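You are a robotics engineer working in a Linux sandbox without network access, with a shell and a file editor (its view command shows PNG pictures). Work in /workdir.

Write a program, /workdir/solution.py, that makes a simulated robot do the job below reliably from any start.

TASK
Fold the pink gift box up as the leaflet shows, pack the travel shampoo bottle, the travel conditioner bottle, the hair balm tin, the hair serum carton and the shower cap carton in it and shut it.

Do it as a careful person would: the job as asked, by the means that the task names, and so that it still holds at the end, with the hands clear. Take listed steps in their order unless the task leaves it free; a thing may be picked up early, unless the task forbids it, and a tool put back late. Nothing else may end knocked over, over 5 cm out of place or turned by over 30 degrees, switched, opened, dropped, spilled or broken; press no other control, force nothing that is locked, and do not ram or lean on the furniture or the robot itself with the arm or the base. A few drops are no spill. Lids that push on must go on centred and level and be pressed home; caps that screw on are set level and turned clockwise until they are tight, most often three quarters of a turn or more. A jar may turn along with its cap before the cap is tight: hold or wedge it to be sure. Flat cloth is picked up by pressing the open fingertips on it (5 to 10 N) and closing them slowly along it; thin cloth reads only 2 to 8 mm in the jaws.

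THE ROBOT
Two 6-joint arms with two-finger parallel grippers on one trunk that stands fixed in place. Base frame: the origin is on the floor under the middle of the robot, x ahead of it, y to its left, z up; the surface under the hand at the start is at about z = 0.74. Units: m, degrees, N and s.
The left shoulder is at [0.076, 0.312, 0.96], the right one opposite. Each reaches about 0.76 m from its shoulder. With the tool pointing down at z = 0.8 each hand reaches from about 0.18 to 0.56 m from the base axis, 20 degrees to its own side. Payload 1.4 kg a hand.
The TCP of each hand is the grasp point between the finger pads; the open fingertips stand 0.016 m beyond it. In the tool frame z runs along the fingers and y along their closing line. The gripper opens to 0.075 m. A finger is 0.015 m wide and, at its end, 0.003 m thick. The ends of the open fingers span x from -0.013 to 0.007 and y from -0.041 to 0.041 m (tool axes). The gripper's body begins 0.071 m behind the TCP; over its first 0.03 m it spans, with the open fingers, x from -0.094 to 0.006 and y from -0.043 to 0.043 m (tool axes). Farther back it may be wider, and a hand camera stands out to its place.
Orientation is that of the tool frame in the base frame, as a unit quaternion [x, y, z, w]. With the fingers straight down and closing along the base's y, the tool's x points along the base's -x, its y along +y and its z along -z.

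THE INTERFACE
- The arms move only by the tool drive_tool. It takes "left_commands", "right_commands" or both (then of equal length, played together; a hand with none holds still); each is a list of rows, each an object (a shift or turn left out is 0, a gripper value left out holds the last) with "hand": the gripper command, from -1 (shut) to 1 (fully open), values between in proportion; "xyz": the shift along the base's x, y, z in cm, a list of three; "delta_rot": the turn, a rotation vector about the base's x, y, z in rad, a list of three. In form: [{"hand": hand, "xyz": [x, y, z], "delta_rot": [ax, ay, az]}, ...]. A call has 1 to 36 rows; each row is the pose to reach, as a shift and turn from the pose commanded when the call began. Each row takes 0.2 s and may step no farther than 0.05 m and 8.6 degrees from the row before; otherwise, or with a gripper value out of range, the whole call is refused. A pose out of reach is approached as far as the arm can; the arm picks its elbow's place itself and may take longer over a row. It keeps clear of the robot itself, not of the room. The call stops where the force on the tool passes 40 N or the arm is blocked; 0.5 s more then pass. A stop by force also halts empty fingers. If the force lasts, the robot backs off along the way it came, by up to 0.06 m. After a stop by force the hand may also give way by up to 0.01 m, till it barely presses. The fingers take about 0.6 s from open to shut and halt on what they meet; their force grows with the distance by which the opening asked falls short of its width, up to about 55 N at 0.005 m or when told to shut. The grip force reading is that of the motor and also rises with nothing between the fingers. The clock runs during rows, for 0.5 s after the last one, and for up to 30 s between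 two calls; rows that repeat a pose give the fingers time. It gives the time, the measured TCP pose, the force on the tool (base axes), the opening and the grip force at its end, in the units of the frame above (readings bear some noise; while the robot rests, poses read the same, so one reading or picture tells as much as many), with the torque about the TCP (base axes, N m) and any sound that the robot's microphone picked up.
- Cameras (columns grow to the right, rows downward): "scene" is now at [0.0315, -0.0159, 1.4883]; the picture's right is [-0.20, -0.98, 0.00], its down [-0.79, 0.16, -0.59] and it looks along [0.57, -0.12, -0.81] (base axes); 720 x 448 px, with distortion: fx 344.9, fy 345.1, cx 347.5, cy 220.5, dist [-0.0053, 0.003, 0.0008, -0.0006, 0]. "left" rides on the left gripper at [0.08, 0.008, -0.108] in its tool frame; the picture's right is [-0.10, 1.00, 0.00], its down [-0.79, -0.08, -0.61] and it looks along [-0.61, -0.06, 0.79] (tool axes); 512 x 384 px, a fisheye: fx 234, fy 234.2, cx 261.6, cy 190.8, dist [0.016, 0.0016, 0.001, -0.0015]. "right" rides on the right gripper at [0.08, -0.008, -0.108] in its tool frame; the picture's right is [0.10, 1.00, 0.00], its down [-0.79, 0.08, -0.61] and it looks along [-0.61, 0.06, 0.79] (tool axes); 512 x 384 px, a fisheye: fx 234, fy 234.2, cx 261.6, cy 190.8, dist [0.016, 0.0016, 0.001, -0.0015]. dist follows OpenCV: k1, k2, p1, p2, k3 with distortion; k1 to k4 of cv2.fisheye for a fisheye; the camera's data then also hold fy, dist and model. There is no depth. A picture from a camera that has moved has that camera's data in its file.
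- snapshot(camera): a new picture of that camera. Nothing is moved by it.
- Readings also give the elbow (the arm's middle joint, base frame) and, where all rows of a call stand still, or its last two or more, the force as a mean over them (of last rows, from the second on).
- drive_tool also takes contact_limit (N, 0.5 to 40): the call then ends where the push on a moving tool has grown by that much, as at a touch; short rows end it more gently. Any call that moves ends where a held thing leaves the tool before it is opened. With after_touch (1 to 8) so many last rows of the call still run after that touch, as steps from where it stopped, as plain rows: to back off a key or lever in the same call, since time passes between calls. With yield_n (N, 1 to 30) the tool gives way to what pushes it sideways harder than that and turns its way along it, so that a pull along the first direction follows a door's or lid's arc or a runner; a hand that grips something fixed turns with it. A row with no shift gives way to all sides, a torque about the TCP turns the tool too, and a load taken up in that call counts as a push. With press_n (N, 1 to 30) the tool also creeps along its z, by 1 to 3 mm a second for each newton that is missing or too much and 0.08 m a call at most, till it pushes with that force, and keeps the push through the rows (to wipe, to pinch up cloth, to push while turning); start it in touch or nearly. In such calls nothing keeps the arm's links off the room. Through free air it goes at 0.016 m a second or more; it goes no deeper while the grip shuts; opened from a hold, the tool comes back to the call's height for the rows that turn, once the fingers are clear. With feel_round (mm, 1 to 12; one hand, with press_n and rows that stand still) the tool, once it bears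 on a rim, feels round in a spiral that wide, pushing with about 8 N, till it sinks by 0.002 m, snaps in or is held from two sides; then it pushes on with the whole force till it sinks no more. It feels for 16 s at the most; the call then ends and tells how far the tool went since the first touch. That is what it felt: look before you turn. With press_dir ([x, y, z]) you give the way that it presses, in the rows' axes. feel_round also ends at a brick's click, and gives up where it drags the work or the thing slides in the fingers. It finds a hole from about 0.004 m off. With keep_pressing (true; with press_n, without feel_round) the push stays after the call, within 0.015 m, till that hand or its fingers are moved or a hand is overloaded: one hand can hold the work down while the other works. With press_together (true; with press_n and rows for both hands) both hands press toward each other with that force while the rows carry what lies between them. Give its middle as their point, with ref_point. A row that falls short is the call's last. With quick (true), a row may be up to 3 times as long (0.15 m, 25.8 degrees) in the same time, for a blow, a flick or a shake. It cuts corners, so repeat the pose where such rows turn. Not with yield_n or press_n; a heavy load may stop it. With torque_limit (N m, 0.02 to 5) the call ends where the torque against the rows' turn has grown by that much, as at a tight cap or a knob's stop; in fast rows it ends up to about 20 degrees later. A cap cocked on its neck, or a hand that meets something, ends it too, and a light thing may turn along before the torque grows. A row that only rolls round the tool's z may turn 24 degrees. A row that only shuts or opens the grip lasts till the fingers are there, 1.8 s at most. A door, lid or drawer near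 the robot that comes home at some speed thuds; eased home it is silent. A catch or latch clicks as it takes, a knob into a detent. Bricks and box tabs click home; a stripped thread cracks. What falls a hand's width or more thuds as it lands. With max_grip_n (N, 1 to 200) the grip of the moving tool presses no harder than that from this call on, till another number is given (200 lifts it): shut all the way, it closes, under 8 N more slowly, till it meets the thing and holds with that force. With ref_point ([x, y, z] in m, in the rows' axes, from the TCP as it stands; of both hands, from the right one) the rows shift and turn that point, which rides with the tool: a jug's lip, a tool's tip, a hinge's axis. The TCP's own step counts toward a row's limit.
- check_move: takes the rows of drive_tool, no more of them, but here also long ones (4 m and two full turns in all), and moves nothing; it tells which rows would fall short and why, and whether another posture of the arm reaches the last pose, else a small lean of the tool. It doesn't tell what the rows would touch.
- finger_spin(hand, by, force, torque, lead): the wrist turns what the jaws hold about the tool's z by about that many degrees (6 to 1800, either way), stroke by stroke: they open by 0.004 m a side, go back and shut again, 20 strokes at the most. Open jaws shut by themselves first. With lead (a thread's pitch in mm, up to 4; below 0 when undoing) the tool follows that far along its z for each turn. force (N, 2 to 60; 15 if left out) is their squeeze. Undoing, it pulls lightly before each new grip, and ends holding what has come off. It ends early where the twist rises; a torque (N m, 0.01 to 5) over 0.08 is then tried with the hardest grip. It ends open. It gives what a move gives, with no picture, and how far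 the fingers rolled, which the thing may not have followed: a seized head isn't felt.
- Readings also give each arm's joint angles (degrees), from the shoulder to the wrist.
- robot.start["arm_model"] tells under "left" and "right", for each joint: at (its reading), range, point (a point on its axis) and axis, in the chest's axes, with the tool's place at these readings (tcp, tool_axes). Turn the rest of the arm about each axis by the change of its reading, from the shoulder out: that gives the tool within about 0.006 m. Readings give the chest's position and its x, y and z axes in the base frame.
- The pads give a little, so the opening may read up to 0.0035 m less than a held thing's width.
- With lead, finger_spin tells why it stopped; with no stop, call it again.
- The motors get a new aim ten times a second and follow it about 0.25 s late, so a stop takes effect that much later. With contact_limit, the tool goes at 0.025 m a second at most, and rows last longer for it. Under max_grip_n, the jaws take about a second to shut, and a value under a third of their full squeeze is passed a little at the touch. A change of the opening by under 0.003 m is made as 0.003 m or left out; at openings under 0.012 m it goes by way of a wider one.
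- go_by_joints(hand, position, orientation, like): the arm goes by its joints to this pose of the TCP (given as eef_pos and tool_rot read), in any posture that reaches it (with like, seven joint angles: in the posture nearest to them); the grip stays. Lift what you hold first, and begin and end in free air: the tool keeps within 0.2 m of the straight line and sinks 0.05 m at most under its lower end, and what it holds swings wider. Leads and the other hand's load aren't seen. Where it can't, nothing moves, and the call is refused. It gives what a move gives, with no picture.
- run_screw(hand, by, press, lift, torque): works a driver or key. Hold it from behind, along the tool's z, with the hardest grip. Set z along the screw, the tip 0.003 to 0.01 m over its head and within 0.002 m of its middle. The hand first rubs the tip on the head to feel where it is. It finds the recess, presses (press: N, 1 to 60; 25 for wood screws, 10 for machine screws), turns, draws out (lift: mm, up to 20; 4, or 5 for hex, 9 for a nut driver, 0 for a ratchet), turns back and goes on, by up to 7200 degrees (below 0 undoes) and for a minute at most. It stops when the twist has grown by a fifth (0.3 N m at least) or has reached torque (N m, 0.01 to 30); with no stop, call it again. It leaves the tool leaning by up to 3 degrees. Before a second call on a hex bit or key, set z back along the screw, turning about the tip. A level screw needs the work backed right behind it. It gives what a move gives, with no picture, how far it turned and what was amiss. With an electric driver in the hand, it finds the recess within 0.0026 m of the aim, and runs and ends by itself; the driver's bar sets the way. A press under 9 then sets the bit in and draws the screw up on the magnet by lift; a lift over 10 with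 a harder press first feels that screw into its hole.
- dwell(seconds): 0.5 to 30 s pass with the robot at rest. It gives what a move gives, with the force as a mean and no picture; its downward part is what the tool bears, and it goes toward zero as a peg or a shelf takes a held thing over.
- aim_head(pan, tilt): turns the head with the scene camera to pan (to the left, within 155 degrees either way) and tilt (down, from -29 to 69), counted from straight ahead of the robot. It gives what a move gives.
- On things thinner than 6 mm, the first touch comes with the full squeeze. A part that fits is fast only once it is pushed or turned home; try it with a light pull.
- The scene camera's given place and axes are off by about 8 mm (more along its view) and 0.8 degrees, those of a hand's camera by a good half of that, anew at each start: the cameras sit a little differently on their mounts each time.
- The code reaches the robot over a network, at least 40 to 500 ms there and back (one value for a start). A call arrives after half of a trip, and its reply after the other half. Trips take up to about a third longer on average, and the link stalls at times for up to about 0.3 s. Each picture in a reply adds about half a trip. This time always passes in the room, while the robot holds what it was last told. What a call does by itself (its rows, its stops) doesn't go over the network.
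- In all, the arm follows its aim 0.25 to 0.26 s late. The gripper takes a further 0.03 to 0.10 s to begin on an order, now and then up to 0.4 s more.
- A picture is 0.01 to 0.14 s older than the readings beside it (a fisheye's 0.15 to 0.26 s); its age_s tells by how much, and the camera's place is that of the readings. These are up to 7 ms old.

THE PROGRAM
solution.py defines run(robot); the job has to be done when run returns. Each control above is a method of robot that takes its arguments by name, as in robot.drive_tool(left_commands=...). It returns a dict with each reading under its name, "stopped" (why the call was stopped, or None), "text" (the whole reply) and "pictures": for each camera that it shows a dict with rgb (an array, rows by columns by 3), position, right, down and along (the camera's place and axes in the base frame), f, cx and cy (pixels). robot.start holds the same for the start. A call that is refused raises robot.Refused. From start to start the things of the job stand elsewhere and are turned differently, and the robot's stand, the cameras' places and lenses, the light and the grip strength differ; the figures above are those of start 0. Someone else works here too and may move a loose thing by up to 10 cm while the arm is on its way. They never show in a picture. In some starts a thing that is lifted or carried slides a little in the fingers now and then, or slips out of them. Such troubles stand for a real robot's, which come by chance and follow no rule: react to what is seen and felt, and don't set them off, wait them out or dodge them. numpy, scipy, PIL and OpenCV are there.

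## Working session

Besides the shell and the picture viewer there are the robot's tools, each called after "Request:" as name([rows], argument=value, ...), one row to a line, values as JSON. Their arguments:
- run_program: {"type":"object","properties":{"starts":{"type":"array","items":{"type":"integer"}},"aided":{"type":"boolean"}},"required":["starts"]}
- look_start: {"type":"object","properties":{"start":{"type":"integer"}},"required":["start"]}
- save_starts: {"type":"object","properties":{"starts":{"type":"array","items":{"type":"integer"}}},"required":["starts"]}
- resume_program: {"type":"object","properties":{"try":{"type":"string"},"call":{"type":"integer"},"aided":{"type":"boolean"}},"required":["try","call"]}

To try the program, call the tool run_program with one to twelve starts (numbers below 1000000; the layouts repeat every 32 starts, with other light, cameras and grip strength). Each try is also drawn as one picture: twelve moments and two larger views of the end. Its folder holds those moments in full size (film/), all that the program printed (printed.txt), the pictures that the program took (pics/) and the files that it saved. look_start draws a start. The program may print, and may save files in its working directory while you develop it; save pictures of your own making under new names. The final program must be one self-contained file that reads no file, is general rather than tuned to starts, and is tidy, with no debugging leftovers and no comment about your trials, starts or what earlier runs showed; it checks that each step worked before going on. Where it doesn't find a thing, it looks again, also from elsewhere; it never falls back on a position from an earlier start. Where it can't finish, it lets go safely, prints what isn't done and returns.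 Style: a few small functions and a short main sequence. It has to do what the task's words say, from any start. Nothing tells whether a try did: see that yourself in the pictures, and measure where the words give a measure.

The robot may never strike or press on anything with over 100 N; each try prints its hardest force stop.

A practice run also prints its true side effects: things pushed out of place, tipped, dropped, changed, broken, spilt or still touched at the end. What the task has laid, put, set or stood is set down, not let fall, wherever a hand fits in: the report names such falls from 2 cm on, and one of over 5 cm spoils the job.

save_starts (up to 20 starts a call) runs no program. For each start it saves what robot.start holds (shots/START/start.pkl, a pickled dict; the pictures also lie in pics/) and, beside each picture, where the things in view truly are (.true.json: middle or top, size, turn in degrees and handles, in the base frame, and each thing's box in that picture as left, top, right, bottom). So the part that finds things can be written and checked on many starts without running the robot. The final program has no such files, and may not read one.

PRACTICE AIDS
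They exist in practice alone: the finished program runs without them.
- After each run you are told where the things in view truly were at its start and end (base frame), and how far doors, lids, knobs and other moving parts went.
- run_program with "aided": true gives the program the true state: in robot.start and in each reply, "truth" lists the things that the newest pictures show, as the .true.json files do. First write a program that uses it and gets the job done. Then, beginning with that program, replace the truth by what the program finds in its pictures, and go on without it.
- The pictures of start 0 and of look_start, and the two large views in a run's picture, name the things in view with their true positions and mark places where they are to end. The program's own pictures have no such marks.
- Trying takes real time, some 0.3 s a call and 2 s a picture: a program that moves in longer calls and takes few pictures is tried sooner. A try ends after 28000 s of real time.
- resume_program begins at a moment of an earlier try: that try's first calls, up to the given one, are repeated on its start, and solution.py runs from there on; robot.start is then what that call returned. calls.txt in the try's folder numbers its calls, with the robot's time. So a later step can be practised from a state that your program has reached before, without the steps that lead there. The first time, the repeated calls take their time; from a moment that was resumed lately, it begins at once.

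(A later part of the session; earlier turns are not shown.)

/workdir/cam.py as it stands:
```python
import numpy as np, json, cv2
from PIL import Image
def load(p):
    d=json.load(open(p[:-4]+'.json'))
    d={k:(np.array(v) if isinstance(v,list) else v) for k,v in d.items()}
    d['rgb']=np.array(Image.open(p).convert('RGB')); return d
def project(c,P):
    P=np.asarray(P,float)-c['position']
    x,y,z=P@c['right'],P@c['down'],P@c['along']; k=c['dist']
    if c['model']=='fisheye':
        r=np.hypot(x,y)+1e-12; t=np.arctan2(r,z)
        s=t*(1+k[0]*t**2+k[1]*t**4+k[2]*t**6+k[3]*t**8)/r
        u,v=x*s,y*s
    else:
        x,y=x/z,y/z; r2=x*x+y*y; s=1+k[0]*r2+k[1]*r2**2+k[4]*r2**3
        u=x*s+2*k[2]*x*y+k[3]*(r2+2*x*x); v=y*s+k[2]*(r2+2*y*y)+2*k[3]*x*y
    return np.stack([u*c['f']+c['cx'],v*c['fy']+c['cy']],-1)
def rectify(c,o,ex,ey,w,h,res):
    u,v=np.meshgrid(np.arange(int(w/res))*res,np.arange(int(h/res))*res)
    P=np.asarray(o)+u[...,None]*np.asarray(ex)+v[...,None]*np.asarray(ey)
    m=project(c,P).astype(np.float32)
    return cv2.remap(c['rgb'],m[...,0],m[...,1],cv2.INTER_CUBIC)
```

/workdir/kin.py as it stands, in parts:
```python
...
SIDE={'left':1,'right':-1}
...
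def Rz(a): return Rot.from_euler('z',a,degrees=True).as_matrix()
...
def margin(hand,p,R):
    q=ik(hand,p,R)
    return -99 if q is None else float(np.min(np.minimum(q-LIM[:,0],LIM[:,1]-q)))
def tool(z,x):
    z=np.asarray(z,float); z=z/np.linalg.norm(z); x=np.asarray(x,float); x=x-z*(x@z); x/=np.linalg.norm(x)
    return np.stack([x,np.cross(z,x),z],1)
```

Request:
run_program(starts=[0], aided=true)

```text
start 0: the program ran to its end; ended at 52 s after 65 calls; force stops 0; side effects: none; picture: runs/006_start0/film.png
truly, at the start (base frame, m): pink gift box middle [0.461, -0.174, 0.741], turned 164.0 degrees; travel shampoo bottle middle [0.52, 0.21, 0.75], turned -56.0 degrees; pink gift box inside top [0.461, -0.176, 0.743], turned 164.0 degrees; travel conditioner bottle middle [0.324, 0.156, 0.75], turned 165.0 degrees; hair balm tin middle [0.475, 0.343, 0.75], turned 72.0 degrees; hair serum carton middle [0.641, 0.108, 0.75], turned 29.0 degrees; shower cap carton middle [0.51, 0.11, 0.749], turned -103.0 degrees; pink gift box right side middle [0.35, -0.141, 0.741], turned to 0.0 degrees (shut 90.0, open 0.0); pink gift box right front ear middle [0.381, -0.034, 0.741], turned to -0.0 degrees (shut 90.0, open 0.0); pink gift box right back ear middle [0.319, -0.248, 0.741], turned to 0.0 degrees (shut 90.0, open 0.0); pink gift box front wall middle [0.492, -0.067, 0.741], turned to -0.0 degrees (shut 90.0, open 0.0); pink gift box wall top middle [0.5, -0.04, 0.741], turned to -0.0 degrees (shut 90.0, open 0.0); pink gift box inner wall middle [0.508, -0.014, 0.741], turned to 0.0 degrees (shut 90.0, open 0.0); pink gift box back wall middle [0.43, -0.281, 0.741], turned to -0.0 degrees (shut 90.0, open 0.0); pink gift box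 right lid wing middle [0.298, -0.356, 0.741], turned to 0.0 degrees (shut 90.0, open 0.0); pink gift box left side middle [0.573, -0.207, 0.741], turned to 0.0 degrees (shut 90.0, open 0.0)
truly, at the end (base frame, m): pink gift box middle [0.461, -0.174, 0.741], turned 164.0 degrees; travel shampoo bottle middle [0.52, 0.21, 0.75], turned -56.0 degrees; pink gift box inside top [0.461, -0.176, 0.743], turned 164.0 degrees; travel conditioner bottle middle [0.324, 0.156, 0.75], turned 165.0 degrees; hair balm tin middle [0.475, 0.343, 0.75], turned 72.0 degrees; hair serum carton middle [0.641, 0.108, 0.75], turned 29.0 degrees; shower cap carton middle [0.51, 0.11, 0.749], turned -103.0 degrees; pink gift box right side middle [0.35, -0.141, 0.741], turned to 0.0 degrees (shut 90.0, open 0.0); pink gift box right back ear middle [0.319, -0.248, 0.741], turned to 0.0 degrees (shut 90.0, open 0.0); pink gift box right front ear middle [0.381, -0.034, 0.741], turned to -0.0 degrees (shut 90.0, open 0.0); pink gift box back wall middle [0.43, -0.281, 0.741], turned to -0.0 degrees (shut 90.0, open 0.0); pink gift box front wall middle [0.492, -0.067, 0.741], turned to -0.0 degrees (shut 90.0, open 0.0); pink gift box wall top middle [0.5, -0.04, 0.741], turned to -0.0 degrees (shut 90.0, open 0.0); pink gift box inner wall middle [0.508, -0.014, 0.741], turned to 0.0 degrees (shut 90.0, open 0.0); pink gift box right lid wing middle [0.298, -0.356, 0.741], turned to 0.0 degrees (shut 90.0, open 0.0); pink gift box left side middle [0.573, -0.207, 0.741], turned to 0.0 degrees (shut 90.0, open 0.0)
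truly, parts that move: pink gift box right side turns from 90 (shut) to 0 (open) degrees: 0 at the start, 0 to 0 on the way, 0 at the end; pink gift box right front ear turns from 90 (shut) to 0 (open) degrees: -0 at the start, -0 to -0 on the way, -0 at the end; pink gift box right back ear turns from 90 (shut) to 0 (open) degrees: 0 at the start, 0 to 0 on the way, 0 at the end; pink gift box front wall turns from 90 (shut) to 0 (open) degrees: -0 at the start, -0 to -0 on the way, -0 at the end; pink gift box wall top turns from 90 (shut) to 0 (open) degrees: -0 at the start, -0 to -0 on the way, -0 at the end; pink gift box inner wall turns from 90 (shut) to 0 (open) degrees: 0 at the start, 0 to 0 on the way, 0 at the end; pink gift box back wall turns from 90 (shut) to 0 (open) degrees: -0 at the start, -0 to -0 on the way, -0 at the end; pink gift box right lid wing turns from 90 (shut) to 0 (open) degrees: 0 at the start, 0 to 0 on the way, 0 at the end
, 0, 0] [0.3511, -0.1507, 0.8188] [-0.001, 1.0, -0.002, -0.003] [-0.1, 0.1, -1.1] [24.0, 30.0, 0.0, 104.7, 45.6, 90.0, 23.9]
[-0.1, 0, 0] [0.3501, -0.1511, 0.8194] [-0.001, 1.0, -0.002, -0.003] [1.0, 0.1, -0.4] [24.0, 29.7, 0.0, 105.0, 45.7, 90.0, 24.0]
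[0, 0.1, 0] [0.3501, -0.151, 0.8192] [0.0, 1.0, -0.002, -0.003] [-0.4, -0.6, -0.4] [24.0, 29.8, 0.0, 104.9, 45.7, 90.0, 24.0]
[0, 0.1, 0] [0.3506, -0.1504, 0.8192] [0.0, 1.0, -0.001, -0.002] [0.2, -0.2, 0.7] [24.1, 29.8, 0.0, 105.0, 45.5, 90.0, 24.1]
[0, 0.1, 0] [0.3502, -0.149, 0.819] [0.0, 1.0, -0.001, -0.002] [-0.8, 0.4, -0.5] [24.3, 29.8, 0.0, 104.9, 45.5, 90.0, 24.3]
[0, 0.1, 0] [0.3494, -0.1475, 0.8192] [0.0, 1.0, -0.001, -0.002] [-0.3, 0.3, -0.2] [24.6, 29.8, 0.0, 104.9, 45.5, 90.0, 24.6]
[0, 0.1, 0] [0.3504, -0.1466, 0.8194] [0.0, 1.0, 0.0, -0.001] [-0.7, -1.4, 0.4] [24.6, 29.9, 0.0, 104.7, 45.5, 90.0, 24.6]
[0, 0.1, 0] [0.3506, -0.1451, 0.8201] [0.0, 1.0, 0.0, 0.001] [-0.6, -0.8, 0.8] [24.8, 29.9, 0.0, 104.5, 45.5, 90.0, 24.8]
[0, 0.1, 0] [0.3504, -0.1441, 0.8205] [0.0, 1.0, 0.0, 0.0] [-2.3, -0.2, 0.3] [25.0, 29.9, 0.0, 104.3, 45.7, 90.0, 25.0]
[0, 0.1, 0] [0.3504, -0.143, 0.8204] [0.0, 1.0, 0.0, 0.001] [-0.7, -0.8, 0.1] [25.1, 29.9, 0.0, 104.3, 45.7, 90.0, 25.1]
[0, -0.1, 0] [0.3506, -0.1441, 0.821] [0.001, 1.0, 0.0, 0.0] [1.1, -0.1, -0.9] [25.0, 29.9, 0.0, 104.3, 45.8, 90.0, 25.1]
[0, -0.1, 0] [0.3505, -0.1438, 0.8208] [0.001, 1.0, 0.0, 0.0] [0.2, 0.3, -0.9] [25.0, 29.9, 0.0, 104.3, 45.7, 90.0, 25.1]
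[0, -0.1, 0] [0.3503, -0.1451, 0.8203] [0.002, 1.0, 0.0, -0.001] [1.8, 0.6, 0.3] [24.8, 29.9, 0.0, 104.5, 45.7, 90.0, 25.0]
[0, -0.1, 0] [0.3494, -0.1462, 0.8194] [0.001, 1.0, -0.001, -0.002] [-0.6, -0.3, -0.5] [24.7, 29.9, 0.0, 104.6, 45.7, 90.0, 24.8]
[0, -0.1, 0] [0.3494, -0.146, 0.8195] [0.001, 1.0, -0.001, -0.002] [-0.7, 0.1, -0.7] [24.8, 29.9, 0.0, 104.7, 45.7, 90.0, 24.9]
[0, -0.1, 0] [0.3493, -0.1464, 0.8195] [0.001, 1.0, -0.001, -0.002] [1.1, 1.1, -0.2] [24.7, 29.9, 0.0, 104.7, 45.7, 90.0, 24.8]
[0, -0.1, 0] [0.35, -0.1483, 0.8189] [0.001, 1.0, -0.001, -0.002] [-0.5, 0.3, 0.0] [24.4, 29.9, 0.0, 104.9, 45.5, 90.0, 24.5]
[0, -0.1, 0] [0.3504, -0.1493, 0.8192] [0.001, 1.0, -0.001, -0.002] [-0.4, 0.2, -0.1] [24.3, 29.8, 0.0, 104.8, 45.5, 90.0, 24.3]
[0, 0, 0] [0.3504, -0.1493, 0.8192] [0.001, 1.0, -0.001, -0.002] [1.1, -0.3, -0.1] [24.3, 29.8, 0.0, 104.8, 45.5, 90.0, 24.3]
[0, 0, 0] [0.3503, -0.1493, 0.8192] [0.001, 1.0, -0.001, -0.002] [0.3, 0.3, 0.8] [24.3, 29.8, 0.0, 104.9, 45.5, 90.0, 24.3]
```

```bash
cd /workdir; head -34 runs/006_start0/printed.txt | cut -c1-90; cat > sheet.py <<'E'
import sys,glob
from PIL import Image, ImageDraw
def sheet(files,out='tmp/a.png',cols=3,w=640,crop=None,rot=False):
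    ims=[]
    for f in files:
        im=Image.open(f).convert('RGB')
        if rot and 'scene' not in f and 'film' not in f: im=im.rotate(180)
        if crop: im=im.crop(crop)
        im=im.resize((w,int(w*im.height/im.width)),Image.LANCZOS)
        ImageDraw.Draw(im).text((3,3),f.split('/')[-1],fill=(255,255,0)); ims.append(im)
    h=max(i.height for i in ims); S=Image.new('RGB',(w*min(cols,len(ims)),h*((len(ims)+cols-1)//cols)))
    for k,i in enumerate(ims): S.paste(i,(w*(k%cols),h*(k//cols)))
    S.save(out)
def last(): return sorted(glob.glob('runs/*'),key=lambda s:int(s.split('/')[1].split('_')[0]))[-1]
def pics(run=None,pat=''): return [f for f in sorted(glob.glob((run or last())+'/pics/*.png')) if pat in f and '/000_' not in f]
E
python3 -c "
from sheet import *
print(pics());sheet(pics(),w=640)"
```

```text
right [-2.  -0.9 -2.2]
left [ 0.7 -0.2 -0.3]
right [ 0.7 -0.5 -0.1]
right [-1.4  0.7 -0.9]
left [-0.1  0.6 -0.6]
right [ 1.8  0.1 -0.4]
[0, 0, -0.1] [0.3502, -0.1506, 0.8186] [0.002, 1.0, -0.001, -0.002] [0.6, 0.1, -0.3] [24.1
[0, 0, -0.1] [0.3508, -0.15, 0.8182] [0.002, 1.0, 0.0, 0.0] [-0.1, 0.0, 0.9] [24.1, 29.8, 
[0, 0, -0.1] [0.351, -0.1503, 0.818] [0.002, 1.0, 0.0, 0.0] [0.2, 0.1, 0.1] [24.1, 29.8, 0
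[0, 0, -0.1] [0.3507, -0.15, 0.8177] [0.001, 1.0, 0.0, 0.001] [1.6, 0.8, -1.1] [24.1, 29.7
[0, 0, -0.1] [0.3503, -0.1507, 0.8169] [0.002, 1.0, 0.0, 0.001] [0.1, -0.9, 0.1] [24.1, 29
[0, 0, -0.1] [0.3509, -0.1512, 0.8161] [0.003, 1.0, 0.0, 0.001] [0.1, -0.1, 0.5] [24.0, 29
[0, 0, -0.1] [0.3511, -0.151, 0.8148] [0.003, 1.0, 0.0, 0.001] [0.2, 0.3, 0.7] [23.9, 30.0
[0, 0, -0.1] [0.3508, -0.1502, 0.8135] [0.002, 1.0, 0.0, 0.001] [-1.0, -0.1, -0.2] [24.1, 
[0, 0, 0.1] [0.3507, -0.1503, 0.8136] [0.002, 1.0, 0.0, 0.001] [-0.5, -0.4, -0.2] [24.0, 3
[0, 0, 0.1] [0.3501, -0.1503, 0.8138] [0.001, 1.0, 0.0, 0.0] [-0.4, -0.1, -1.0] [24.1, 30.
[0, 0, 0.1] [0.35, -0.1507, 0.8142] [0.001, 1.0, -0.001, -0.001] [-0.2, 0.1, 1.0] [24.1, 3
[0, 0, 0.1] [0.349, -0.1508, 0.8147] [0.001, 1.0, -0.002, -0.003] [-0.7, -0.6, -0.3] [24.1
[0, 0, 0.1] [0.3491, -0.151, 0.8147] [0.001, 1.0, -0.002, -0.003] [0.0, 0.6, 0.8] [24.1, 3
[0, 0, 0.1] [0.3488, -0.1512, 0.8152] [0.002, 1.0, -0.002, -0.003] [0.4, 0.2, 0.5] [24.1, 
[0, 0, 0.1] [0.3486, -0.1516, 0.816] [0.002, 1.0, -0.002, -0.004] [0.2, -0.2, -0.1] [24.0,
[0, 0, 0.1] [0.3494, -0.1513, 0.8168] [0.002, 1.0, -0.002, -0.003] [0.4, -0.2, -0.2] [24.0
[0.1, 0, 0] [0.3502, -0.1511, 0.818] [0.002, 1.0, -0.002, -0.003] [-0.2, -0.3, -0.2] [24.0
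[0.1, 0, 0] [0.3517, -0.1507, 0.8188] [0.002, 1.0, -0.001, -0.001] [-0.2, 0.4, -0.2] [24.0
[0.1, 0, 0] [0.3534, -0.1506, 0.82] [0.001, 1.0, 0.0, 0.0] [-1.5, 0.1, 0.1] [23.9, 30.0, 0
[0.1, 0, 0] [0.3537, -0.1495, 0.8205] [0.0, 1.0, 0.0, 0.001] [0.8, 0.2, -0.7] [24.0, 30.0,
[0.1, 0, 0] [0.3547, -0.1499, 0.8208] [0.001, 1.0, 0.0, 0.001] [0.3, -1.3, 0.0] [23.9, 30.
[0.1, 0, 0] [0.3559, -0.1496, 0.8207] [0.001, 1.0, 0.0, 0.0] [-1.2, -0.2, 0.6] [23.9, 30.3
[0.1, 0, 0] [0.3559, -0.1495, 0.8207] [0.001, 1.0, 0.0, 0.0] [-1.1, 0.5, 0.0] [23.9, 30.3,
[0.1, 0, 0] [0.3575, -0.1491, 0.8206] [0.001, 1.0, 0.0, 0.001] [-0.4, -1.1, -0.3] [23.8, 3
[-0.1, 0, 0] [0.3574, -0.1496, 0.8207] [0.001, 1.0, 0.0, 0.0] [-0.6, 0.5, -1.1] [23.8, 30.
[-0.1, 0, 0] [0.3572, -0.1492, 0.8207] [0.0, 1.0, 0.0, 0.0] [0.0, -0.3, 0.1] [23.8, 30.6, 
[-0.1, 0, 0] [0.3554, -0.1503, 0.8193] [0.0, 1.0, -0.001, -0.002] [0.1, 0.7, -1.2] [23.8, 
[-0.1, 0, 0] [0.3545, -0.1506, 0.8187] [0.0, 1.0, -0.001, -0.003] [0.2, 0.5, 0.6] [23.8, 3
['runs/006_start0/pics/006_left.png', 'runs/006_start0/pics/007_scene.png', 'runs/006_start0/pics/009_left.png', 'runs/006_start0/pics/010_scene.png', 'runs/006_start0/pics/012_left.png', 'runs/006_start0/pics/014_left.png']
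```

View /workdir/tmp/a.png

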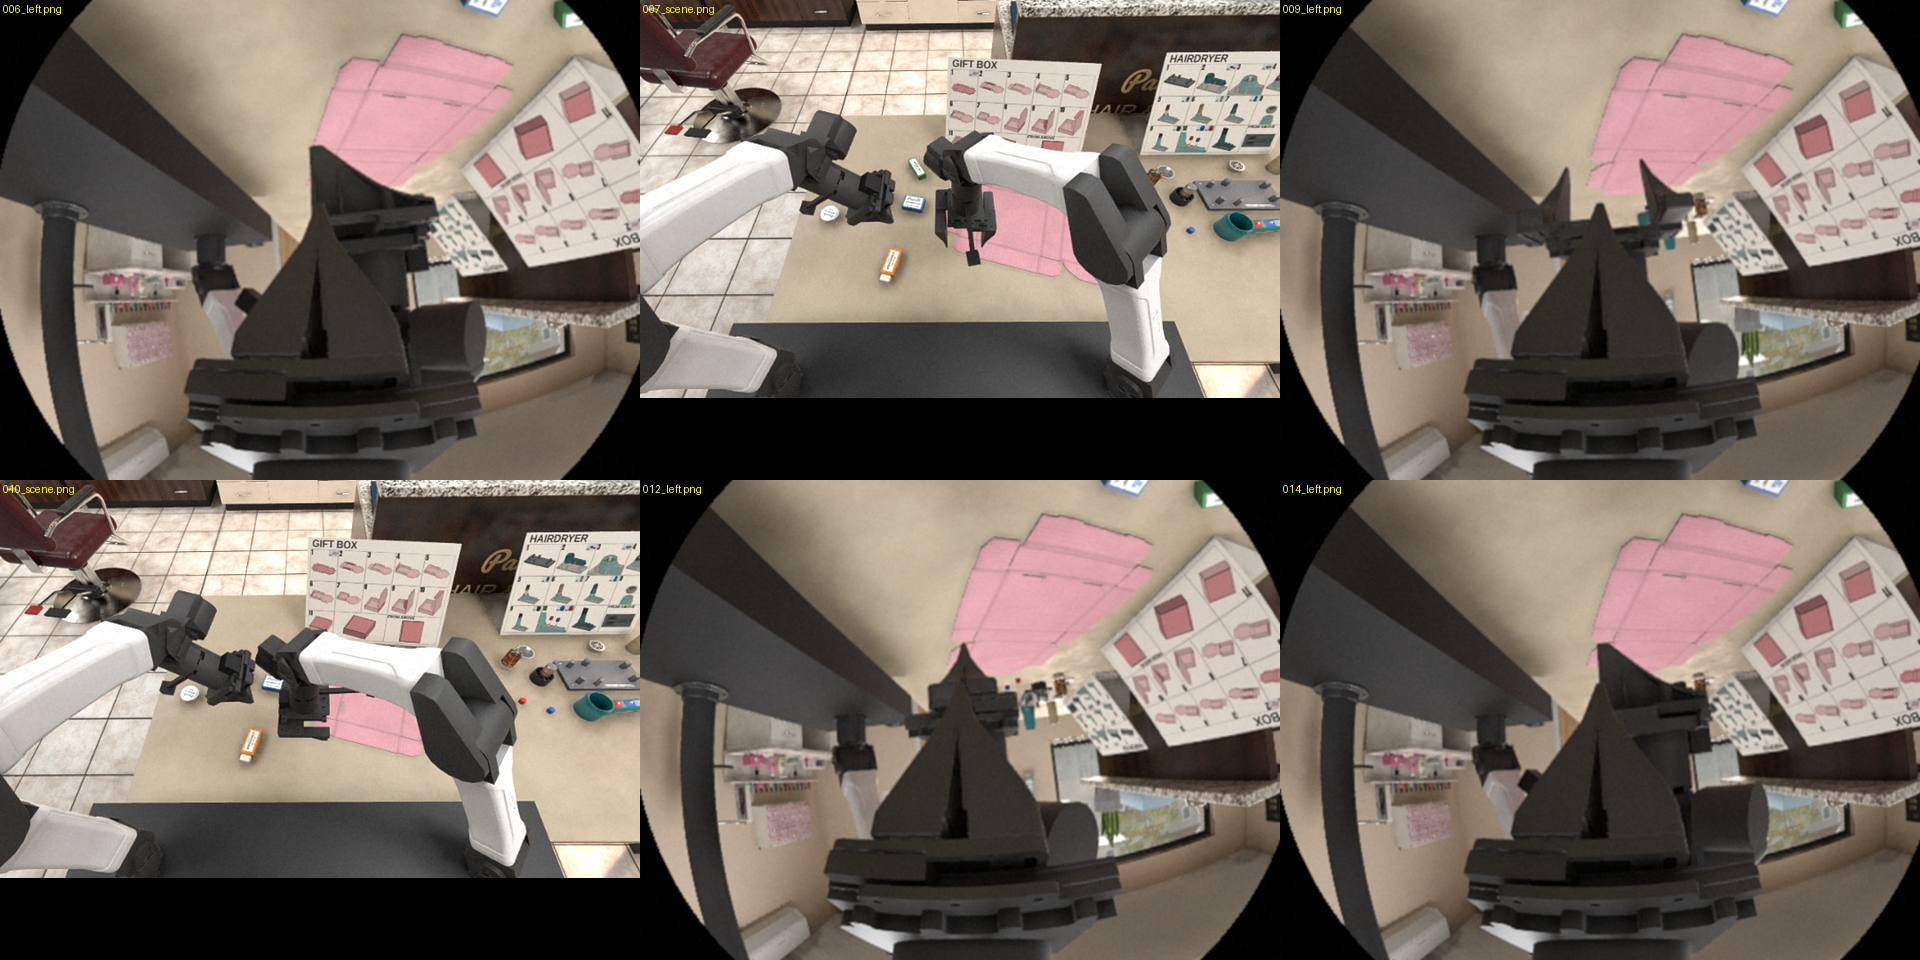

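```bash
cd /workdir; cat > mot.py <<'E'
TIP=np.array([0,0,0.016])
LOG=open('log.txt','w')
def log(*a): print(*a,file=LOG,flush=True)
np.set_printoptions(precision=4,suppress=True,linewidth=200)
SHORT={'right side':'RS','left side':'LS','right front ear':'RF','left front ear':'LF','right back ear':'RB','left back ear':'LB','front wall':'FW','wall top':'WT','inner wall':'IW','back wall':'BW','lid':'LID','right lid wing':'RW','left lid wing':'LW','lid flap':'FL'}
class Bot:
    def __init__(s,robot):
        s.robot=robot; s.r=robot.start; s.cmd={h:s.pose(h) for h in SIDE}; s.T={}; s.note(s.r)
    def note(s,r):
        s.r=r
        for t in r.get('truth',[]): s.T[t['name'].replace('pink gift box','box').replace('box ','')]=t
        return r
    def pose(s,h):
        R=Rot.from_quat(s.r[h+'_tool_rot']).as_matrix(); return np.array(s.r[h+'_eef_pos'])+R@TIP,R
    def state(s,tag=''):
        cur={t['name'].replace('pink gift box','box').replace('box ',''):t for t in s.r.get('truth',[])}
        b=cur.get('box',{})
        log(tag,'|',b.get('centre'),b.get('yaw'),b.get('tilt'),' '.join(f"{v}{cur[k]['now']:.0f}" for k,v in SHORT.items() if k in cur and abs(cur[k]['now'])>0.5),'|',' '.join(f"{h[0]}{np.round((s.pose(h)[0]-s.cmd[h][0])*1000,1)} F{s.r[h+'_contact_force']} o{s.r[h+'_opening']*1000:.1f}" for h in SIDE),s.r['stopped'] or '',[l for l in s.r['text'].split('\n') if 'sound' in l or 'heard' in l] or '')
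    def jump(s,h,p,R):
        s.note(s.robot.go_by_joints(hand=h,position=list(np.asarray(p)-R@TIP),orientation=list(Rot.from_matrix(R).as_quat()))); s.cmd[h]=(np.array(p,float),R)
    def snap(s,c): return s.note(s.robot.snapshot(camera=c))['pictures'][c]
    def move(s,step=0.03,turn=7,hold=0,opts={},**paths):
        """paths: hand -> list of (tip, R, opening or None)"""
        n=max(len(v) for v in paths.values()); rows={h:[] for h in paths}; prev={h:s.cmd[h] for h in paths}
        for i in range(n):
            W={h:v[min(i,len(v)-1)] for h,v in paths.items()}
            W={h:(np.asarray(prev[h][0] if w[0] is None else w[0],float),prev[h][1] if w[1] is None else w[1],w[2] if len(w)>2 else None) for h,w in W.items()}
            rv={h:Rot.from_matrix(W[h][1]@prev[h][1].T).as_rotvec() for h in W}
            k=int(max(max(np.ceil(np.linalg.norm(W[h][0]-prev[h][0])/step-1e-6),np.ceil(np.degrees(np.linalg.norm(rv[h]))/turn-1e-6),1) for h in W))
            for h in W:
                for j in range(1,k+1): rows[h].append((prev[h][0]+(W[h][0]-prev[h][0])*j/k,Rot.from_rotvec(rv[h]*j/k).as_matrix()@prev[h][1],W[h][2]))
                prev[h]=W[h][:2]
        for h in rows: rows[h]+=[rows[h][-1]]*hold
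        for a in range(0,len(rows[h]),36):
            args={}
            for h in rows:
                p0,R0=s.cmd[h]; args[h+'_commands']=[]
                for p,R,g in rows[h][a:a+36]:
                    row={'xyz':list(100*(p-R@TIP-p0+R0@TIP)),'delta_rot':list(Rot.from_matrix(R@R0.T).as_rotvec())}
                    if g is not None: row['hand']=float(np.clip(g/0.0375-1,-1,1))
                    args[h+'_commands'].append(row)
                s.cmd[h]=(p,R)
            s.note(s.robot.drive_tool(**args,**opts))
            if s.r['stopped']:
                for h in rows: s.cmd[h]=s.pose(h)
                return False
        return True
    def boxframe(s):
        b=s.T['box']; B=Rz(b['yaw']-180); o=np.array([*b['centre'][:2],0.74])
        return (lambda x,y,z: o+B@[x,y,z]),B
E
cat > body.py <<'E'
def run(robot):
    b=Bot(robot); P,B=b.boxframe()
    robot.aim_head(pan=-10,tilt=55)
    b.jump('right',[0.33,-0.03,0.80],tool([0,0,-1],[-1,0,0]))
    b.jump('left',[0.33,0.06,0.99],tool([0,-1,-0.15],[0,0,-1]))
    b.snap('left')
    b.jump('right',[0.33,-0.03,0.80],tool([0,0,-1],[0,-1,0]))
    b.snap('left')
    b.move(right=[(None,None,0)],hold=3)
    b.snap('left')
    b.jump('left',[0.33,0.2,0.95],tool([0,0,-1],[-1,0,0]))
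    R=B@tool([0,0,-1],[0,-1,0])
    b.move(right=[(P(-0.115,0,0.06),R,0.07)])
    b.snap('right'); b.snap('scene')
    b.move(right=[(P(-0.115,0,0.015),R)]); b.state('above')
    for z in np.arange(0.012,-0.014,-0.002):
        b.move(right=[(P(-0.115,0,z),R)],hold=1); b.state(f'z {z:.3f}')
    b.snap('right')
    log(b.r['text'])
E
cat kin.py mot.py body.py > solution.py
```

```text
(no output)
```

Request:
run_program(starts=[0], aided=true)

```text
start 0: the program crashed; ended at 4 s after 5 calls; force stops 0; side effects: none; picture: runs/007_start0/film.png
truly, at the start (base frame, m): pink gift box middle [0.461, -0.174, 0.741], turned 164.0 degrees; travel shampoo bottle middle [0.52, 0.21, 0.75], turned -56.0 degrees; pink gift box inside top [0.461, -0.176, 0.743], turned 164.0 degrees; travel conditioner bottle middle [0.324, 0.156, 0.75], turned 165.0 degrees; hair balm tin middle [0.475, 0.343, 0.75], turned 72.0 degrees; hair serum carton middle [0.641, 0.108, 0.75], turned 29.0 degrees; shower cap carton middle [0.51, 0.11, 0.749], turned -103.0 degrees; pink gift box right side middle [0.35, -0.141, 0.741], turned to 0.0 degrees (shut 90.0, open 0.0); pink gift box right front ear middle [0.381, -0.034, 0.741], turned to -0.0 degrees (shut 90.0, open 0.0); pink gift box right back ear middle [0.319, -0.248, 0.741], turned to 0.0 degrees (shut 90.0, open 0.0); pink gift box front wall middle [0.492, -0.067, 0.741], turned to -0.0 degrees (shut 90.0, open 0.0); pink gift box wall top middle [0.5, -0.04, 0.741], turned to -0.0 degrees (shut 90.0, open 0.0); pink gift box inner wall middle [0.508, -0.014, 0.741], turned to 0.0 degrees (shut 90.0, open 0.0); pink gift box back wall middle [0.43, -0.281, 0.741], turned to -0.0 degrees (shut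 90.0, open 0.0); pink gift box right lid wing middle [0.298, -0.356, 0.741], turned to 0.0 degrees (shut 90.0, open 0.0); pink gift box left side middle [0.573, -0.207, 0.741], turned to 0.0 degrees (shut 90.0, open 0.0)
truly, at the end (base frame, m): pink gift box middle [0.461, -0.174, 0.741], turned 164.0 degrees; travel shampoo bottle middle [0.52, 0.21, 0.75], turned -56.0 degrees; pink gift box inside top [0.461, -0.176, 0.743], turned 164.0 degrees; travel conditioner bottle middle [0.324, 0.156, 0.75], turned 165.0 degrees; hair balm tin middle [0.475, 0.343, 0.75], turned 72.0 degrees; hair serum carton middle [0.641, 0.108, 0.75], turned 29.0 degrees; shower cap carton middle [0.51, 0.11, 0.749], turned -103.0 degrees; pink gift box right front ear middle [0.381, -0.034, 0.741], turned to -0.0 degrees (shut 90.0, open 0.0); pink gift box right side middle [0.35, -0.141, 0.741], turned to 0.0 degrees (shut 90.0, open 0.0); pink gift box front wall middle [0.492, -0.067, 0.741], turned to -0.0 degrees (shut 90.0, open 0.0); pink gift box wall top middle [0.5, -0.04, 0.741], turned to -0.0 degrees (shut 90.0, open 0.0); pink gift box inner wall middle [0.508, -0.014, 0.741], turned to 0.0 degrees (shut 90.0, open 0.0); pink gift box right back ear middle [0.319, -0.248, 0.741], turned to 0.0 degrees (shut 90.0, open 0.0); pink gift box back wall middle [0.43, -0.281, 0.741], turned to -0.0 degrees (shut 90.0, open 0.0); pink gift box left front ear middle [0.604, -0.099, 0.741], turned to -0.0 degrees (shut 90.0, open 0.0); pink gift box left side middle [0.573, -0.207, 0.741], turned to 0.0 degrees (shut 90.0, open 0.0)
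truly, parts that move: pink gift box right side turns from 90 (shut) to 0 (open) degrees: 0 at the start, 0 to 0 on the way, 0 at the end; pink gift box right front ear turns from 90 (shut) to 0 (open) degrees: -0 at the start, -0 to -0 on the way, -0 at the end; pink gift box right back ear turns from 90 (shut) to 0 (open) degrees: 0 at the start, 0 to 0 on the way, 0 at the end; pink gift box front wall turns from 90 (shut) to 0 (open) degrees: -0 at the start, -0 to -0 on the way, -0 at the end; pink gift box wall top turns from 90 (shut) to 0 (open) degrees: -0 at the start, -0 to -0 on the way, -0 at the end; pink gift box inner wall turns from 90 (shut) to 0 (open) degrees: 0 at the start, 0 to 0 on the way, 0 at the end; pink gift box back wall turns from 90 (shut) to 0 (open) degrees: -0 at the start, -0 to -0 on the way, -0 at the end; pink gift box right lid wing turns from 90 (shut) to 0 (open) degrees: 0 at the start, 0 to 0 on the way, 0 at the end
Traceback (most recent call last):
  File "solution.py", line 89, in run
    b.jump('right',[0.33,-0.03,0.80],tool([0,0,-1],[0,-1,0]))
    ~~~~~~^^^^^^^^^^^^^^^^^^^^^^^^^^^^^^^^^^^^^^^^^^^^^^^^^^^
  File "solution.py", line 52, in jump
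    s.note(s.robot.go_by_joints(hand=h,position=list(np.asarray(p)-R@TIP),orientation=list(Rot.from_matrix(R).as_quat()))); s.cmd[h]=(np.array(p,float),R)
           ~~~~~~~~~~~~~~~~~~~~^^^^^^^^^^^^^^^^^^^^^^^^^^^^^^^^^^^^^^^^^^^^^^^^^^^^^^^^^^^^^^^^^^^^^^^^^^^^^^^^^^^^^^^^^^
Refused: it found no way there; nothing moved
```

```bash
cd /workdir; sed -i 's/\[0.33,0.06,0.99\]/[0.33,0.13,0.99]/' body.py; cat kin.py mot.py body.py > solution.py
```

```text
(no output)
```

Request:
run_program(starts=[0], aided=true)

```text
start 0: the program ran to its end; ended at 24 s after 27 calls; force stops 0; side effects: care box is still touched; picture: runs/008_start0/film.png
truly, at the start (base frame, m): pink gift box middle [0.461, -0.174, 0.741], turned 164.0 degrees; travel shampoo bottle middle [0.52, 0.21, 0.75], turned -56.0 degrees; pink gift box inside top [0.461, -0.176, 0.743], turned 164.0 degrees; travel conditioner bottle middle [0.324, 0.156, 0.75], turned 165.0 degrees; hair balm tin middle [0.475, 0.343, 0.75], turned 72.0 degrees; hair serum carton middle [0.641, 0.108, 0.75], turned 29.0 degrees; shower cap carton middle [0.51, 0.11, 0.749], turned -103.0 degrees; pink gift box right side middle [0.35, -0.141, 0.741], turned to 0.0 degrees (shut 90.0, open 0.0); pink gift box right front ear middle [0.381, -0.034, 0.741], turned to -0.0 degrees (shut 90.0, open 0.0); pink gift box right back ear middle [0.319, -0.248, 0.741], turned to 0.0 degrees (shut 90.0, open 0.0); pink gift box front wall middle [0.492, -0.067, 0.741], turned to -0.0 degrees (shut 90.0, open 0.0); pink gift box wall top middle [0.5, -0.04, 0.741], turned to -0.0 degrees (shut 90.0, open 0.0); pink gift box inner wall middle [0.508, -0.014, 0.741], turned to 0.0 degrees (shut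 90.0, open 0.0); pink gift box back wall middle [0.43, -0.281, 0.741], turned to -0.0 degrees (shut 90.0, open 0.0); pink gift box right lid wing middle [0.298, -0.356, 0.741], turned to 0.0 degrees (shut 90.0, open 0.0); pink gift box left side middle [0.573, -0.207, 0.741], turned to 0.0 degrees (shut 90.0, open 0.0)
truly, at the end (base frame, m): pink gift box middle [0.461, -0.174, 0.741], turned 164.0 degrees; travel shampoo bottle middle [0.52, 0.21, 0.75], turned -56.0 degrees; pink gift box inside top [0.461, -0.176, 0.743], turned 164.0 degrees; travel conditioner bottle middle [0.324, 0.156, 0.75], turned 165.0 degrees; hair balm tin middle [0.475, 0.343, 0.75], turned 72.0 degrees; hair serum carton middle [0.641, 0.108, 0.75], turned 29.0 degrees; shower cap carton middle [0.51, 0.11, 0.749], turned -103.0 degrees; pink gift box right side middle [0.35, -0.141, 0.741], turned to 0.0 degrees (shut 90.0, open 0.0); pink gift box right front ear middle [0.381, -0.034, 0.742], turned to 0.0 degrees (shut 90.0, open 0.0); pink gift box right back ear middle [0.319, -0.248, 0.741], turned to 0.0 degrees (shut 90.0, open 0.0); pink gift box front wall middle [0.493, -0.067, 0.742], turned to 0.0 degrees (shut 90.0, open 0.0); pink gift box back wall middle [0.43, -0.281, 0.741], turned to 0.0 degrees (shut 90.0, open 0.0); pink gift box wall top middle [0.5, -0.04, 0.742], turned to -0.0 degrees (shut 90.0, open 0.0); pink gift box inner wall middle [0.508, -0.014, 0.742], turned to -0.0 degrees (shut 90.0, open 0.0); pink gift box right lid wing middle [0.298, -0.356, 0.742], turned to 0.0 degrees (shut 90.0, open 0.0); pink gift box left side middle [0.573, -0.207, 0.742], turned to 0.0 degrees (shut 90.0, open 0.0)
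truly, parts that move: pink gift box right side turns from 90 (shut) to 0 (open) degrees: 0 at the start, 0 to 0 on the way, 0 at the end; pink gift box right front ear turns from 90 (shut) to 0 (open) degrees: -0 at the start, -0 to -0 on the way, 0 at the end; pink gift box right back ear turns from 90 (shut) to 0 (open) degrees: 0 at the start, 0 to 0 on the way, 0 at the end; pink gift box front wall turns from 90 (shut) to 0 (open) degrees: -0 at the start, -0 to -0 on the way, 0 at the end; pink gift box wall top turns from 90 (shut) to 0 (open) degrees: -0 at the start, -0 to -0 on the way, -0 at the end; pink gift box inner wall turns from 90 (shut) to 0 (open) degrees: 0 at the start, 0 to 0 on the way, -0 at the end; pink gift box back wall turns from 90 (shut) to 0 (open) degrees: -0 at the start, -0 to -0 on the way, 0 at the end; pink gift box right lid wing turns from 90 (shut) to 0 (open) degrees: 0 at the start, 0 to 0 on the way, 0 at the end
```

```bash
cd /workdir; head -15 runs/008_start0/log.txt | sed 's/l\[[^r]*r\[/r[/'; python3 -c "
from sheet import *
from cam import *
p=pics();print(p)
ims=[]
for f in p[:3]:
    c=load(f); y=-0.03
    ims.append(rectify(c,[0.45,y if f!=p[0] else 0.008,0.93],[-1,0,0],[0,0,-1],0.2,0.15,0.00032))
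im=np.hstack(ims); im=(255*(im/255.)**0.6).astype('uint8')
Image.fromarray(im).save('tmp/b.png')
sheet(p[3:],w=640,rot=True)
a=Image.open('tmp/a.png');b=Image.open('tmp/b.png');S=Image.new('RGB',(1920,a.height+b.height));S.paste(b,(0,0));S.paste(a,(0,b.height));S.save('tmp/a.png')"
```

```text
above | [0.461, -0.174, 0.741] 164.0 0  | r[-1.5  0.   2.3] F[-0.3, -0.3, 0.0] o69.7  
z 0.012 | [0.461, -0.174, 0.741] 164.0 0  | r[-1.9  0.1  0.8] F[0.1, -0.3, -0.5] o69.7  
z 0.010 | [0.461, -0.174, 0.741] 164.0 0  | r[-0.7  0.3  1.1] F[-0.1, -0.8, 0.2] o69.7  
z 0.008 | [0.461, -0.174, 0.741] 164.0 0  | r[-1.   0.4  1.7] F[-0.2, -0.5, 0.7] o69.7  
z 0.006 | [0.461, -0.174, 0.741] 164.0 0  | r[-0.3  0.4  1.6] F[0.0, 0.8, 0.8] o69.7  
z 0.004 | [0.461, -0.174, 0.741] 164.0 0  | r[0.1 0.5 2.2] F[-0.5, 0.0, -0.3] o69.7  
z 0.002 | [0.461, -0.174, 0.741] 164.0 0  | r[-0.5  0.1  1.4] F[1.3, 1.0, -0.5] o69.7  
z 0.000 | [0.461, -0.174, 0.741] 164.0 0  | r[-0.6  0.8  2.9] F[0.4, 0.1, 0.6] o69.7  
z -0.002 | [0.461, -0.174, 0.741] 164.0 0  | r[-0.5  0.9  4.7] F[-0.7, 0.2, 3.3] o69.7  
z -0.004 | [0.461, -0.174, 0.741] 164.0 0  | r[-0.3  0.5  6.5] F[-2.0, -0.4, 5.2] o69.5  
z -0.006 | [0.461, -0.174, 0.741] 164.0 0  | r[-0.4  0.7  8.5] F[-2.0, 0.1, 4.2] o69.5  
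z -0.008 | [0.461, -0.174, 0.741] 164.0 0  | r[-0.4  0.7 10.4] F[-2.6, 0.1, 5.7] o69.5  
z -0.010 | [0.461, -0.174, 0.741] 164.0 0  | r[ 0.   0.3 12.4] F[-3.4, 0.1, 8.3] o69.5  
z -0.012 | [0.461, -0.174, 0.741] 164.0 0  | r[ 0.1  0.1 14.3] F[-2.3, 0.8, 8.4] o69.5  
taken
['runs/008_start0/pics/004_left.png', 'runs/008_start0/pics/006_left.png', 'runs/008_start0/pics/009_left.png', 'runs/008_start0/pics/012_right.png', 'runs/008_start0/pics/013_scene.png', 'runs/008_start0/pics/030_right.png']
```

View /workdir/tmp/a.png

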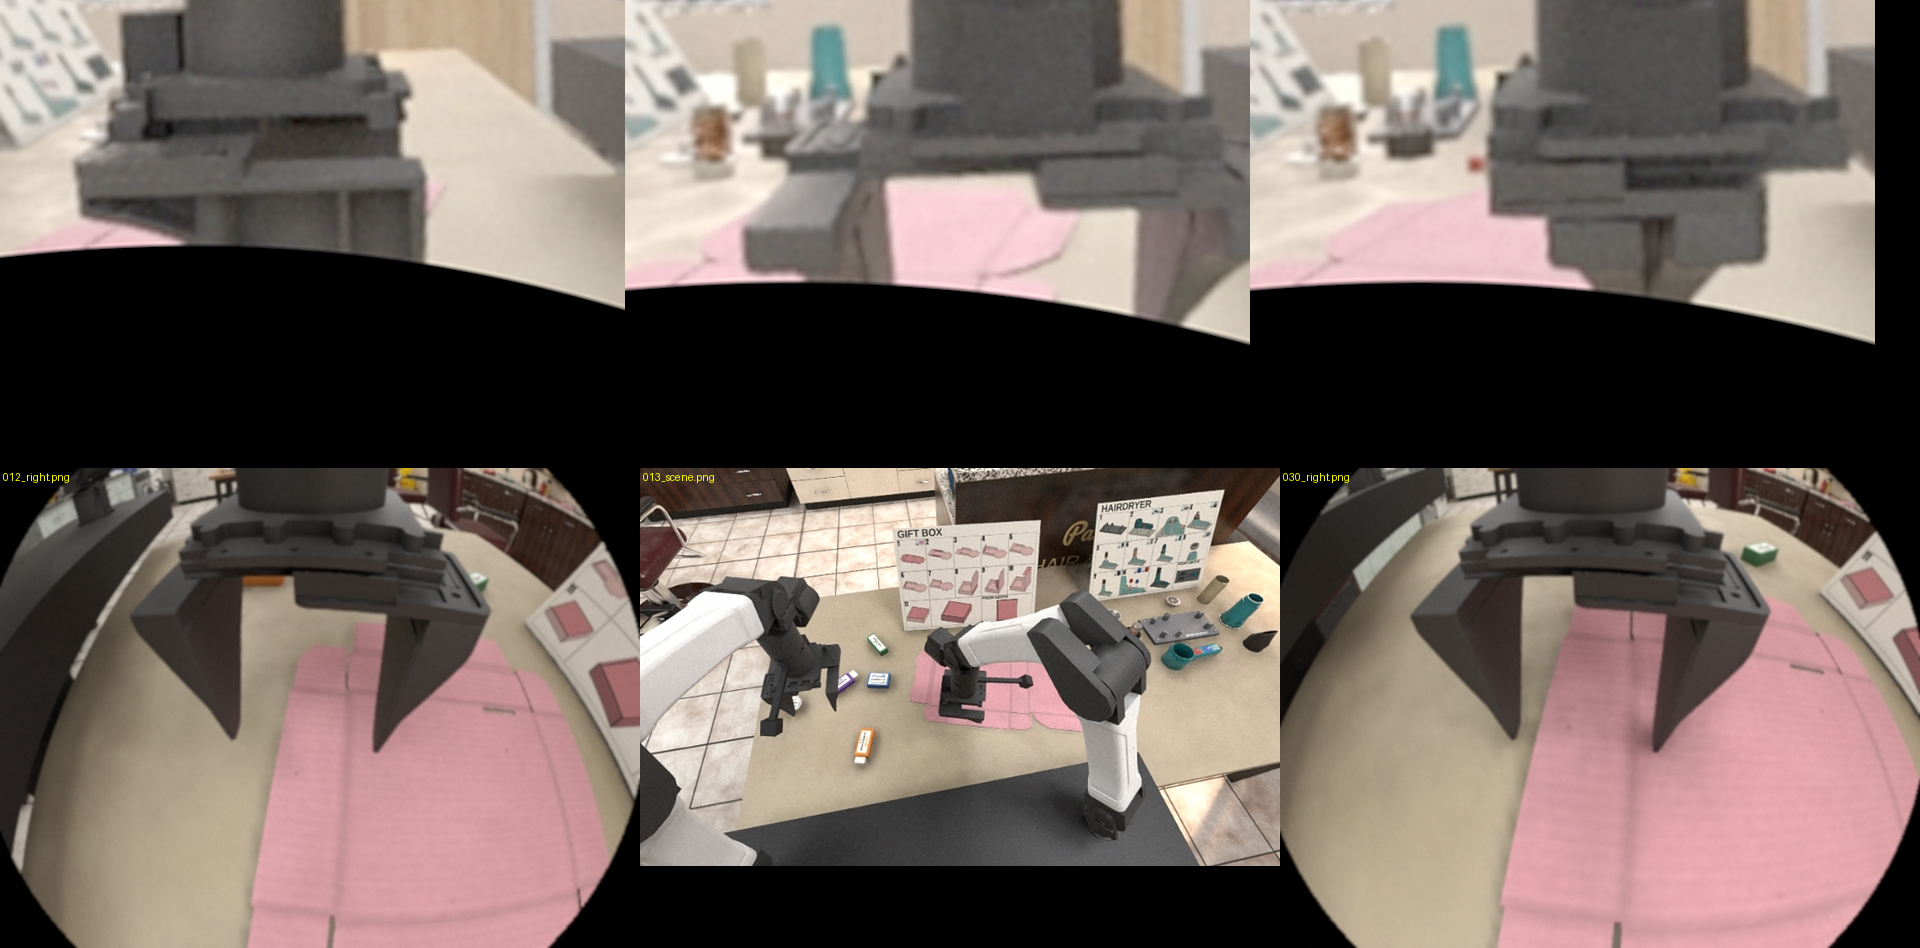

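```bash
cd /workdir; cat > body.py <<'E'
import pickle
def run(robot):
    b=Bot(robot); P,B=b.boxframe(); D=[]
    robot.aim_head(pan=-10,tilt=55)
    def shot(h):
        c=b.snap(h); D.append((h,c,{k:v for k,v in b.r.items() if k not in('pictures','text')}))
    shot('left'); shot('right')
    b.jump('right',[0.33,-0.03,0.87],tool([0,0,-1],[-1,0,0]))
    b.jump('left',[0.33,0.13,0.97],tool([0,-1,-0.15],[0,0,-1]))
    b.snap('left')
    b.jump('right',[0.33,-0.03,0.87],tool([0,0,-1],[0,-1,0]))
    b.snap('left')
    b.move(right=[(None,None,0)],hold=3)
    b.snap('left')
    b.jump('left',[0.3,0.3,0.95],tool([0,0,-1],[-1,0,0]))
    b.move(left=[(None,None,0)],hold=3)
    rng=np.random.default_rng(1)
    for h,N in [('right',18),('left',12)]:
        n=0
        while n<N:
            p=P(rng.uniform(-.13,.13),rng.uniform(-.28,.17),rng.uniform(0.04,0.12))
            R=Rot.from_rotvec([*rng.uniform(-.7,.7,2),0]).as_matrix()@Rz(rng.uniform(-180,180))@tool([0,0,-1],[-1,0,0])
            if margin(h,p-R@TIP,R)<5 or (p+R@[0.1,0,-0.12])[2]<0.8 or (p+R@[0,0,-0.2])[0]>0.6: continue
            try:
                b.move(**{h:[(b.cmd[h][0]+[0,0,0.06],None)]})
                b.jump(h,p+[0,0,0.03],R); b.move(**{h:[(p,R)]},hold=1); shot(h); n+=1
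            except robot.Refused: pass
        if h=='right': b.jump('right',[0.25,-0.5,1.0],tool([0,0,-1],[-1,0,0]))
    pickle.dump((D,b.T),open('data.pkl','wb'))
E
cat kin.py mot.py body.py > solution.py
```

```text
(no output)
```

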